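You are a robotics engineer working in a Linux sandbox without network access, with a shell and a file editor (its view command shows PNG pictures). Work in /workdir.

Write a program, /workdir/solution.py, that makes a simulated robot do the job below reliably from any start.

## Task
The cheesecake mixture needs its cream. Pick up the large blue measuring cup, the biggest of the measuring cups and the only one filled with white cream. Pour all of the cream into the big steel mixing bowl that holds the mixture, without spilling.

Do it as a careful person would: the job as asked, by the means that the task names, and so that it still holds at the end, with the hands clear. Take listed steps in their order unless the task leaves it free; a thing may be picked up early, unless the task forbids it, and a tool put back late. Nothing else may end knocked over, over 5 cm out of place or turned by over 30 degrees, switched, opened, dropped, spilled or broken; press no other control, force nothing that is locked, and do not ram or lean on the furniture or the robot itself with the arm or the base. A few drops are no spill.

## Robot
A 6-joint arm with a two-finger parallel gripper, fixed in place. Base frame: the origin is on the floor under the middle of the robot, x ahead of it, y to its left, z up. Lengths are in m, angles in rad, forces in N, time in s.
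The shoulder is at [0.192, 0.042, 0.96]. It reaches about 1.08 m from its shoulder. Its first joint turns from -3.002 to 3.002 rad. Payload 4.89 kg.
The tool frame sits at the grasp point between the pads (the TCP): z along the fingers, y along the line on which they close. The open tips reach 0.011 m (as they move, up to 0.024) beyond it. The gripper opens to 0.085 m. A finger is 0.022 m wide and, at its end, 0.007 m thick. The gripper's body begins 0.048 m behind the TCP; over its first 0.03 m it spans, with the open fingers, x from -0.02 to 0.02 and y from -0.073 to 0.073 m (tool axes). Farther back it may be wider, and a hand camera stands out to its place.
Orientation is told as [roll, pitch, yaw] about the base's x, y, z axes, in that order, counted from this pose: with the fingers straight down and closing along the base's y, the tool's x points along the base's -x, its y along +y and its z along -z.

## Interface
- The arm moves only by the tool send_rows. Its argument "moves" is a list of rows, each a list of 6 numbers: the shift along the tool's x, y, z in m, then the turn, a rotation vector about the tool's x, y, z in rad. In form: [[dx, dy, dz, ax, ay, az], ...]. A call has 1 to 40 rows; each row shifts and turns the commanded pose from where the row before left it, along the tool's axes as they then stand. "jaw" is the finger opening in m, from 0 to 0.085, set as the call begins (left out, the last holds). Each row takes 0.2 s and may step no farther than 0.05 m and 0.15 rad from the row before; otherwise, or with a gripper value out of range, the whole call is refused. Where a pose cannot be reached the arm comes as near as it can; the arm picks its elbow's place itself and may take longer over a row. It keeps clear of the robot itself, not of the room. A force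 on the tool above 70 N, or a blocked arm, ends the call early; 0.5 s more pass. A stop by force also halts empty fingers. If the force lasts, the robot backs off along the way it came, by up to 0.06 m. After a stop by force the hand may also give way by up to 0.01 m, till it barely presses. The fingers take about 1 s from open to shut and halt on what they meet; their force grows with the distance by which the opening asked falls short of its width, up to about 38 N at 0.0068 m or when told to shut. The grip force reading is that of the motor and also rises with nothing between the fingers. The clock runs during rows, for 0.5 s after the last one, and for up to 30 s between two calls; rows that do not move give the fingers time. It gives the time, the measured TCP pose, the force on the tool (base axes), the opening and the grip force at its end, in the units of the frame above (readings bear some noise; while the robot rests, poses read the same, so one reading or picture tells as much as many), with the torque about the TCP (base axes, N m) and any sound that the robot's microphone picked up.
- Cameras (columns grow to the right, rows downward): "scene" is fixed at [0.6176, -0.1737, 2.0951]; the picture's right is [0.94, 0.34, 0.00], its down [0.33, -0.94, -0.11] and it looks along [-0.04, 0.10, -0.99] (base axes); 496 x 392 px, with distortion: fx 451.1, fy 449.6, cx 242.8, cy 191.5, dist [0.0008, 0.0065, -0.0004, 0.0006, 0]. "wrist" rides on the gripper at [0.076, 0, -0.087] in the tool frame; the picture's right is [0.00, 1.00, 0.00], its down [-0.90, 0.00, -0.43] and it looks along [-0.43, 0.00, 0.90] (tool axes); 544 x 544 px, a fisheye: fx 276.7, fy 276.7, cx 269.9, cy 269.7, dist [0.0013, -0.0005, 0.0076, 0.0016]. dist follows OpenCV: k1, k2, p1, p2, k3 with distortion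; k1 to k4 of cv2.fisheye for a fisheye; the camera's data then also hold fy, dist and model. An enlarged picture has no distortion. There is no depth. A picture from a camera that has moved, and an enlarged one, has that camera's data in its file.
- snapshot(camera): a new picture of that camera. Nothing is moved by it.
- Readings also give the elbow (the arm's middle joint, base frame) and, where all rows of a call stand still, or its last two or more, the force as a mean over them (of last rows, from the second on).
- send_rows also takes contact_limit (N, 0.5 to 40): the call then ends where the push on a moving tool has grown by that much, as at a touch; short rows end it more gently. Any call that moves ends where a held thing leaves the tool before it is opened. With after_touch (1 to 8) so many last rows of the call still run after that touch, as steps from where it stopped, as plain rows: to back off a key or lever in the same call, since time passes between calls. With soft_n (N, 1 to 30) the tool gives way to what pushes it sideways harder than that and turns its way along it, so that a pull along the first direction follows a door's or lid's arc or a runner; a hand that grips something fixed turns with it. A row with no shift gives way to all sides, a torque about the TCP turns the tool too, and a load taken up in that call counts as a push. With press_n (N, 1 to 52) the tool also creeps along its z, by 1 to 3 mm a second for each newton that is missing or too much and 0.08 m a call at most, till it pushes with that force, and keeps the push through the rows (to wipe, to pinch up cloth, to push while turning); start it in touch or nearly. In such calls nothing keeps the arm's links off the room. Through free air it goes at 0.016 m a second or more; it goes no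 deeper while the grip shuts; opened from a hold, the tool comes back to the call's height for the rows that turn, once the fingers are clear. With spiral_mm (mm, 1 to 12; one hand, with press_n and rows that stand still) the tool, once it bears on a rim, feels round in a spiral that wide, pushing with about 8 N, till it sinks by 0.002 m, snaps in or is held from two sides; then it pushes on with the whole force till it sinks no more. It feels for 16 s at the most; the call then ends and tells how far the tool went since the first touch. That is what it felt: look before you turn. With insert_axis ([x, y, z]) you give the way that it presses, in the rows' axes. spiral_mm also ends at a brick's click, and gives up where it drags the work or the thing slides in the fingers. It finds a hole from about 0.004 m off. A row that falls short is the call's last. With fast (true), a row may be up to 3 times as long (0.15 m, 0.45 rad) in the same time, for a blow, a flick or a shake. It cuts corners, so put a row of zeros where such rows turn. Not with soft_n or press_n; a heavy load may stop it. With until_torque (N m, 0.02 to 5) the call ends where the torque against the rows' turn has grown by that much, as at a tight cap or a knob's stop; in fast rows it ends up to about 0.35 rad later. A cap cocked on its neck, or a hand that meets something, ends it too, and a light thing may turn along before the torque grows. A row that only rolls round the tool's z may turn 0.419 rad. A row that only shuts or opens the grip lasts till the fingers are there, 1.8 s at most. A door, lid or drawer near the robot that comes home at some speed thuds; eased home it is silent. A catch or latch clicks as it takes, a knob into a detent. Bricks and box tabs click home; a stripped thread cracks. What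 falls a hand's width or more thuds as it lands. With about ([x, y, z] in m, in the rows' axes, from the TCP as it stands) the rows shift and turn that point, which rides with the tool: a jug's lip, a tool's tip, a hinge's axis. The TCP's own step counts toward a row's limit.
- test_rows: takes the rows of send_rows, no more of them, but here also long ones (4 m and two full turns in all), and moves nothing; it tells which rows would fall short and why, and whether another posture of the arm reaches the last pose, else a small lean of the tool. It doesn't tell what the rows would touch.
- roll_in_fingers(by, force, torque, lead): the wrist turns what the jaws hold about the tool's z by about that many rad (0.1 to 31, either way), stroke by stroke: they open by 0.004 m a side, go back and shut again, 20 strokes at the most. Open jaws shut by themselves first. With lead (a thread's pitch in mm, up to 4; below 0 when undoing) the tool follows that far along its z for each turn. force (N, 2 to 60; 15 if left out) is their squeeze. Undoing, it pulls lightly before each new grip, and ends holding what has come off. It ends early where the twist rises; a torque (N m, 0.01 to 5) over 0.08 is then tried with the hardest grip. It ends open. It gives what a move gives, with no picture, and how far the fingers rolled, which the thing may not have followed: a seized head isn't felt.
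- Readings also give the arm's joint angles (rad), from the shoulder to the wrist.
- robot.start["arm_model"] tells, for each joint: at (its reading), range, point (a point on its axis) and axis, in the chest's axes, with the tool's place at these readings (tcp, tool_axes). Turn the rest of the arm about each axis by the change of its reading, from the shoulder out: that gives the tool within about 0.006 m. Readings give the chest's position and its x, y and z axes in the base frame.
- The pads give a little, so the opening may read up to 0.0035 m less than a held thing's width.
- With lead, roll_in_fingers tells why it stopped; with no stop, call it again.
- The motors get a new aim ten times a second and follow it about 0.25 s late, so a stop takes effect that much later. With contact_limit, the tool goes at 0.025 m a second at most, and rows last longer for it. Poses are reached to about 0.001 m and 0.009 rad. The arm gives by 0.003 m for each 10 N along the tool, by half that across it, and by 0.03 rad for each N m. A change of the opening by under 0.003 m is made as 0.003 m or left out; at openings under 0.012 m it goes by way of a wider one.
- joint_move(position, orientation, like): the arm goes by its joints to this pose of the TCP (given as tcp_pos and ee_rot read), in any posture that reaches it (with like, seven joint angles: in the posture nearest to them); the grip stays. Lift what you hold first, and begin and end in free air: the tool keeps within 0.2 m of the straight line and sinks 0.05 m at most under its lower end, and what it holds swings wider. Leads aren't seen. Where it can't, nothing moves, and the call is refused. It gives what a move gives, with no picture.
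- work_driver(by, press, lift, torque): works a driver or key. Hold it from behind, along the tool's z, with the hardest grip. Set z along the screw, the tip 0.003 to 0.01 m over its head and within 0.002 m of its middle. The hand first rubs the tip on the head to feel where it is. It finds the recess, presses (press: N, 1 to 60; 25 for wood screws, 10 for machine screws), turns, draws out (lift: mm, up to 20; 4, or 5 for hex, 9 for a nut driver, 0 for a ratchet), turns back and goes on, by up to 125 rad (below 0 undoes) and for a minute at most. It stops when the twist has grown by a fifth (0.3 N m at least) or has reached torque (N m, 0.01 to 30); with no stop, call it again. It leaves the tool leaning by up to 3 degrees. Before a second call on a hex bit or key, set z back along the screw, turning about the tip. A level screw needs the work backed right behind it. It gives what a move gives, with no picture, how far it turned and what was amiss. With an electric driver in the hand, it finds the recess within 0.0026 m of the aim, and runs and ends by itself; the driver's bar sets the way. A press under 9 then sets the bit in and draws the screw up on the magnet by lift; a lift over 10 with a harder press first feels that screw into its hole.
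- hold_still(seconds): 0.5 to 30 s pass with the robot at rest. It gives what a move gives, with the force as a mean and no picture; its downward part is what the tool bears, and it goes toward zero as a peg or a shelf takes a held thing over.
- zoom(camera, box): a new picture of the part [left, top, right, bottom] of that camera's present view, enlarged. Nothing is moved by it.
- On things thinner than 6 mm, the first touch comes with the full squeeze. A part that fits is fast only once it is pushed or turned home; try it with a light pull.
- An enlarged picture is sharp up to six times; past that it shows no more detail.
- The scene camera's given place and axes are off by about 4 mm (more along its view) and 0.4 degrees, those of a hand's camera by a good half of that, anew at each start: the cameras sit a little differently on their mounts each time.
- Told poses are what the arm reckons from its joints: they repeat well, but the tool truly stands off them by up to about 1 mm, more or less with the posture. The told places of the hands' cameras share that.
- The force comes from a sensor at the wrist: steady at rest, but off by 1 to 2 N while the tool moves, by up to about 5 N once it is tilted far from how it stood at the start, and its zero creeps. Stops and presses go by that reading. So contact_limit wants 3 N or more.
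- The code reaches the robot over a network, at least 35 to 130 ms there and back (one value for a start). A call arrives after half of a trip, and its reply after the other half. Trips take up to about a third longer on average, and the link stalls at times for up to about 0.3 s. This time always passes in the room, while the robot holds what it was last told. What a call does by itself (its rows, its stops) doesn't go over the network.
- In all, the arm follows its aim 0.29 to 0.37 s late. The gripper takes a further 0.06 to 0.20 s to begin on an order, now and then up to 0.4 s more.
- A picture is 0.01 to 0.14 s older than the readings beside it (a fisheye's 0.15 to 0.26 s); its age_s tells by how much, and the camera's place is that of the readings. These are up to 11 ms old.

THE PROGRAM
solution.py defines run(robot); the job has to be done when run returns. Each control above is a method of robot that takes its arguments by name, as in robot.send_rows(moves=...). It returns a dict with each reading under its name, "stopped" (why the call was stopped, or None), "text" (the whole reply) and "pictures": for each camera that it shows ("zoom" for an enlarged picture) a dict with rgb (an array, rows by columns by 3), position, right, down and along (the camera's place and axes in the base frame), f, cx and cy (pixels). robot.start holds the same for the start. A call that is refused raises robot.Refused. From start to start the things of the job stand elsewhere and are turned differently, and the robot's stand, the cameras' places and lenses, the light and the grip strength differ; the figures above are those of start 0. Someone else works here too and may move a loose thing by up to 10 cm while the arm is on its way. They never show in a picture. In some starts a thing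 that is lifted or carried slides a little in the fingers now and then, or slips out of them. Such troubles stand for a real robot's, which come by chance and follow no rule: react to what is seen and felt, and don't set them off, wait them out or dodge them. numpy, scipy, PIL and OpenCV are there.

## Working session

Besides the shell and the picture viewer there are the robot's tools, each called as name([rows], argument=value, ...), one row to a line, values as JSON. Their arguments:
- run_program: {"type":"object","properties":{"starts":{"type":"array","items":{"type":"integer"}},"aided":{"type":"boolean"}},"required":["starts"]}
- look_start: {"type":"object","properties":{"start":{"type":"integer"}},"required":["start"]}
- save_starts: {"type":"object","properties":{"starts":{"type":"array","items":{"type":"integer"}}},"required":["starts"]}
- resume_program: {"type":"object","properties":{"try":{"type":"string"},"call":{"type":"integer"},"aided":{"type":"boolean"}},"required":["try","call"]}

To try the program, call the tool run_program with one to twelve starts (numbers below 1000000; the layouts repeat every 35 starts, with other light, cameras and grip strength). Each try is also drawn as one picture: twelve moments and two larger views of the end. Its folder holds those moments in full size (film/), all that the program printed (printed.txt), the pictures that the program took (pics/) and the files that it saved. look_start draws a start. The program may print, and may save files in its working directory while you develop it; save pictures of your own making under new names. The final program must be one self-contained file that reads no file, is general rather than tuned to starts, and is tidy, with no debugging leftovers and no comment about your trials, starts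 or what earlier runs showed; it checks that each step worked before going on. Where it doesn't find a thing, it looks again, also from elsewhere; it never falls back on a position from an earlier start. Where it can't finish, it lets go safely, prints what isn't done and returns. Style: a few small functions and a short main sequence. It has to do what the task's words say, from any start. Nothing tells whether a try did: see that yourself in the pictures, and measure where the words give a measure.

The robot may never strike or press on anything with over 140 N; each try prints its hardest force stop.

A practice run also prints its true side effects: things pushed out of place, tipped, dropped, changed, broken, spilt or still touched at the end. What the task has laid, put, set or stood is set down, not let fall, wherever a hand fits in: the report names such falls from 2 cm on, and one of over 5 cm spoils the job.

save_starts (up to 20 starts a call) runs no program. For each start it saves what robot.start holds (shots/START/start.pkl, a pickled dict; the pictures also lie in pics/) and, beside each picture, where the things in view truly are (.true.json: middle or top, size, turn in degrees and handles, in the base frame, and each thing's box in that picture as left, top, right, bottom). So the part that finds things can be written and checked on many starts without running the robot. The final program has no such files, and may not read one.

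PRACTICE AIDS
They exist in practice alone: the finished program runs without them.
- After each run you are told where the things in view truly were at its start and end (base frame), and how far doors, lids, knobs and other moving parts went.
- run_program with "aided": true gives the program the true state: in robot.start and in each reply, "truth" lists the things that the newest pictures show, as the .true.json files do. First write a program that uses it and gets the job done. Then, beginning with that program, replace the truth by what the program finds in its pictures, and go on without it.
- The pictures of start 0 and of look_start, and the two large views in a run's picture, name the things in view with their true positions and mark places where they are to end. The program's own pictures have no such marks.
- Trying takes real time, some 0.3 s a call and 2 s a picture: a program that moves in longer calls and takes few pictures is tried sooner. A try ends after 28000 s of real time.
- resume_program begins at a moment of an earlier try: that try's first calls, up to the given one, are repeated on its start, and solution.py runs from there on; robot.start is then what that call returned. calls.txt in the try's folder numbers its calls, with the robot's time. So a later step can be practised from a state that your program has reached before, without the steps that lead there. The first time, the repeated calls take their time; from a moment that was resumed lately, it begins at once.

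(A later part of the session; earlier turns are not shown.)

View /workdir/dev/ends_029s.png

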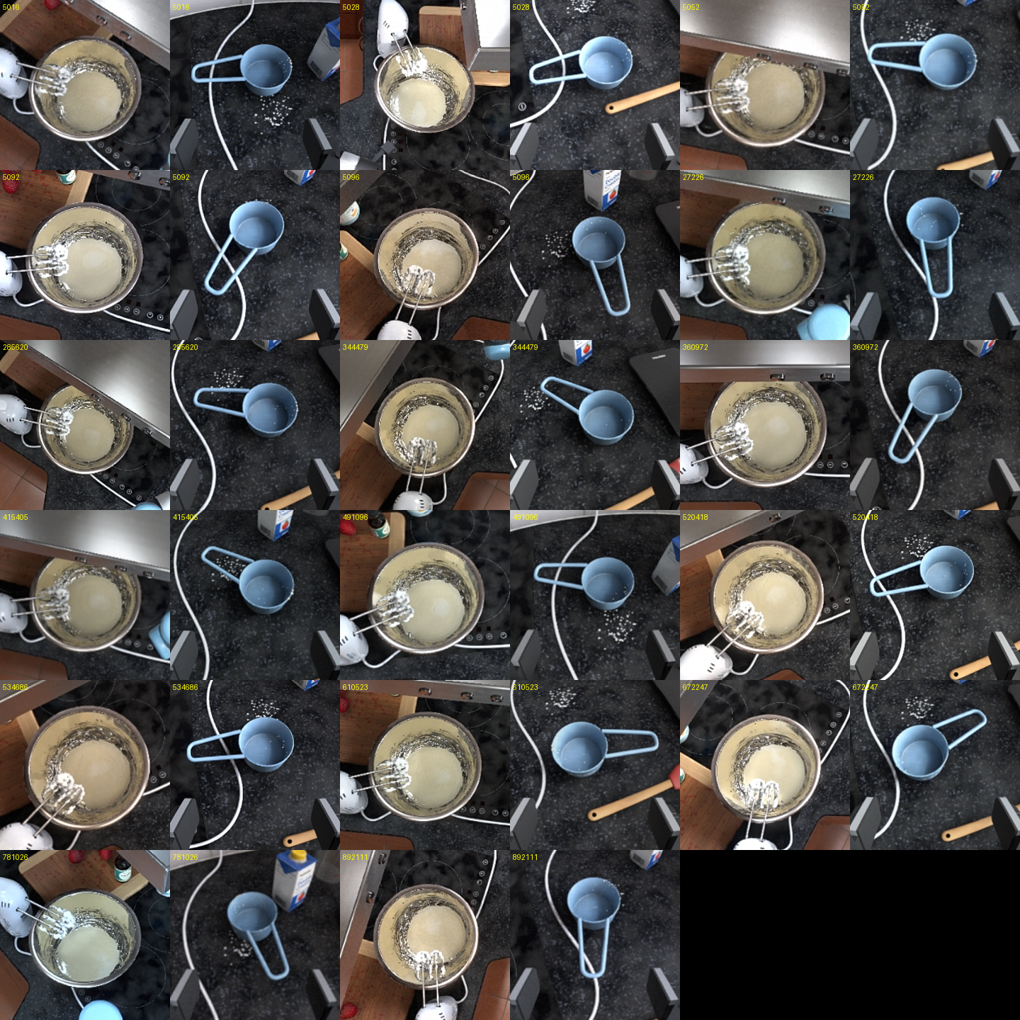

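View /workdir/dev/cmp_b.png

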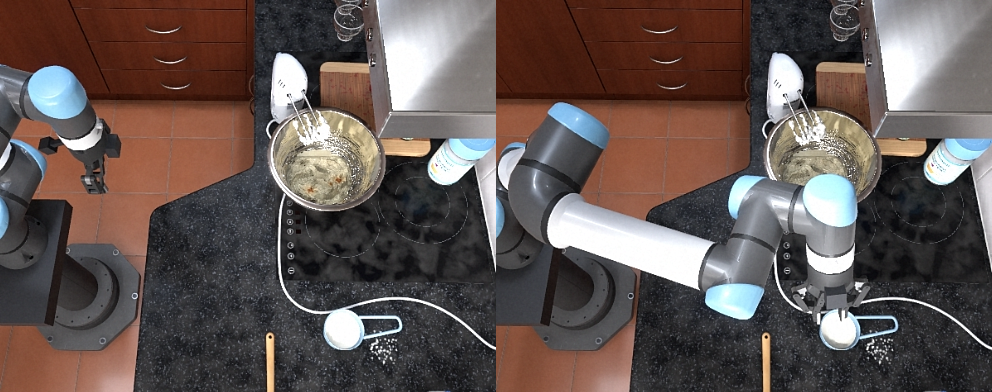

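```bash
cd /workdir && md5sum solution.py runs/021_start166114/solution.py runs/029_start27226/solution.py && grep -nE 'truth|open\(|pickle|imwrite|\.save|log\(' solution.py; wc -l solution.py
```

```text
c8324ab1d1b20ac90072db5fd62e84c4  solution.py
c8324ab1d1b20ac90072db5fd62e84c4  runs/021_start166114/solution.py
c8324ab1d1b20ac90072db5fd62e84c4  runs/029_start27226/solution.py
817 solution.py
```

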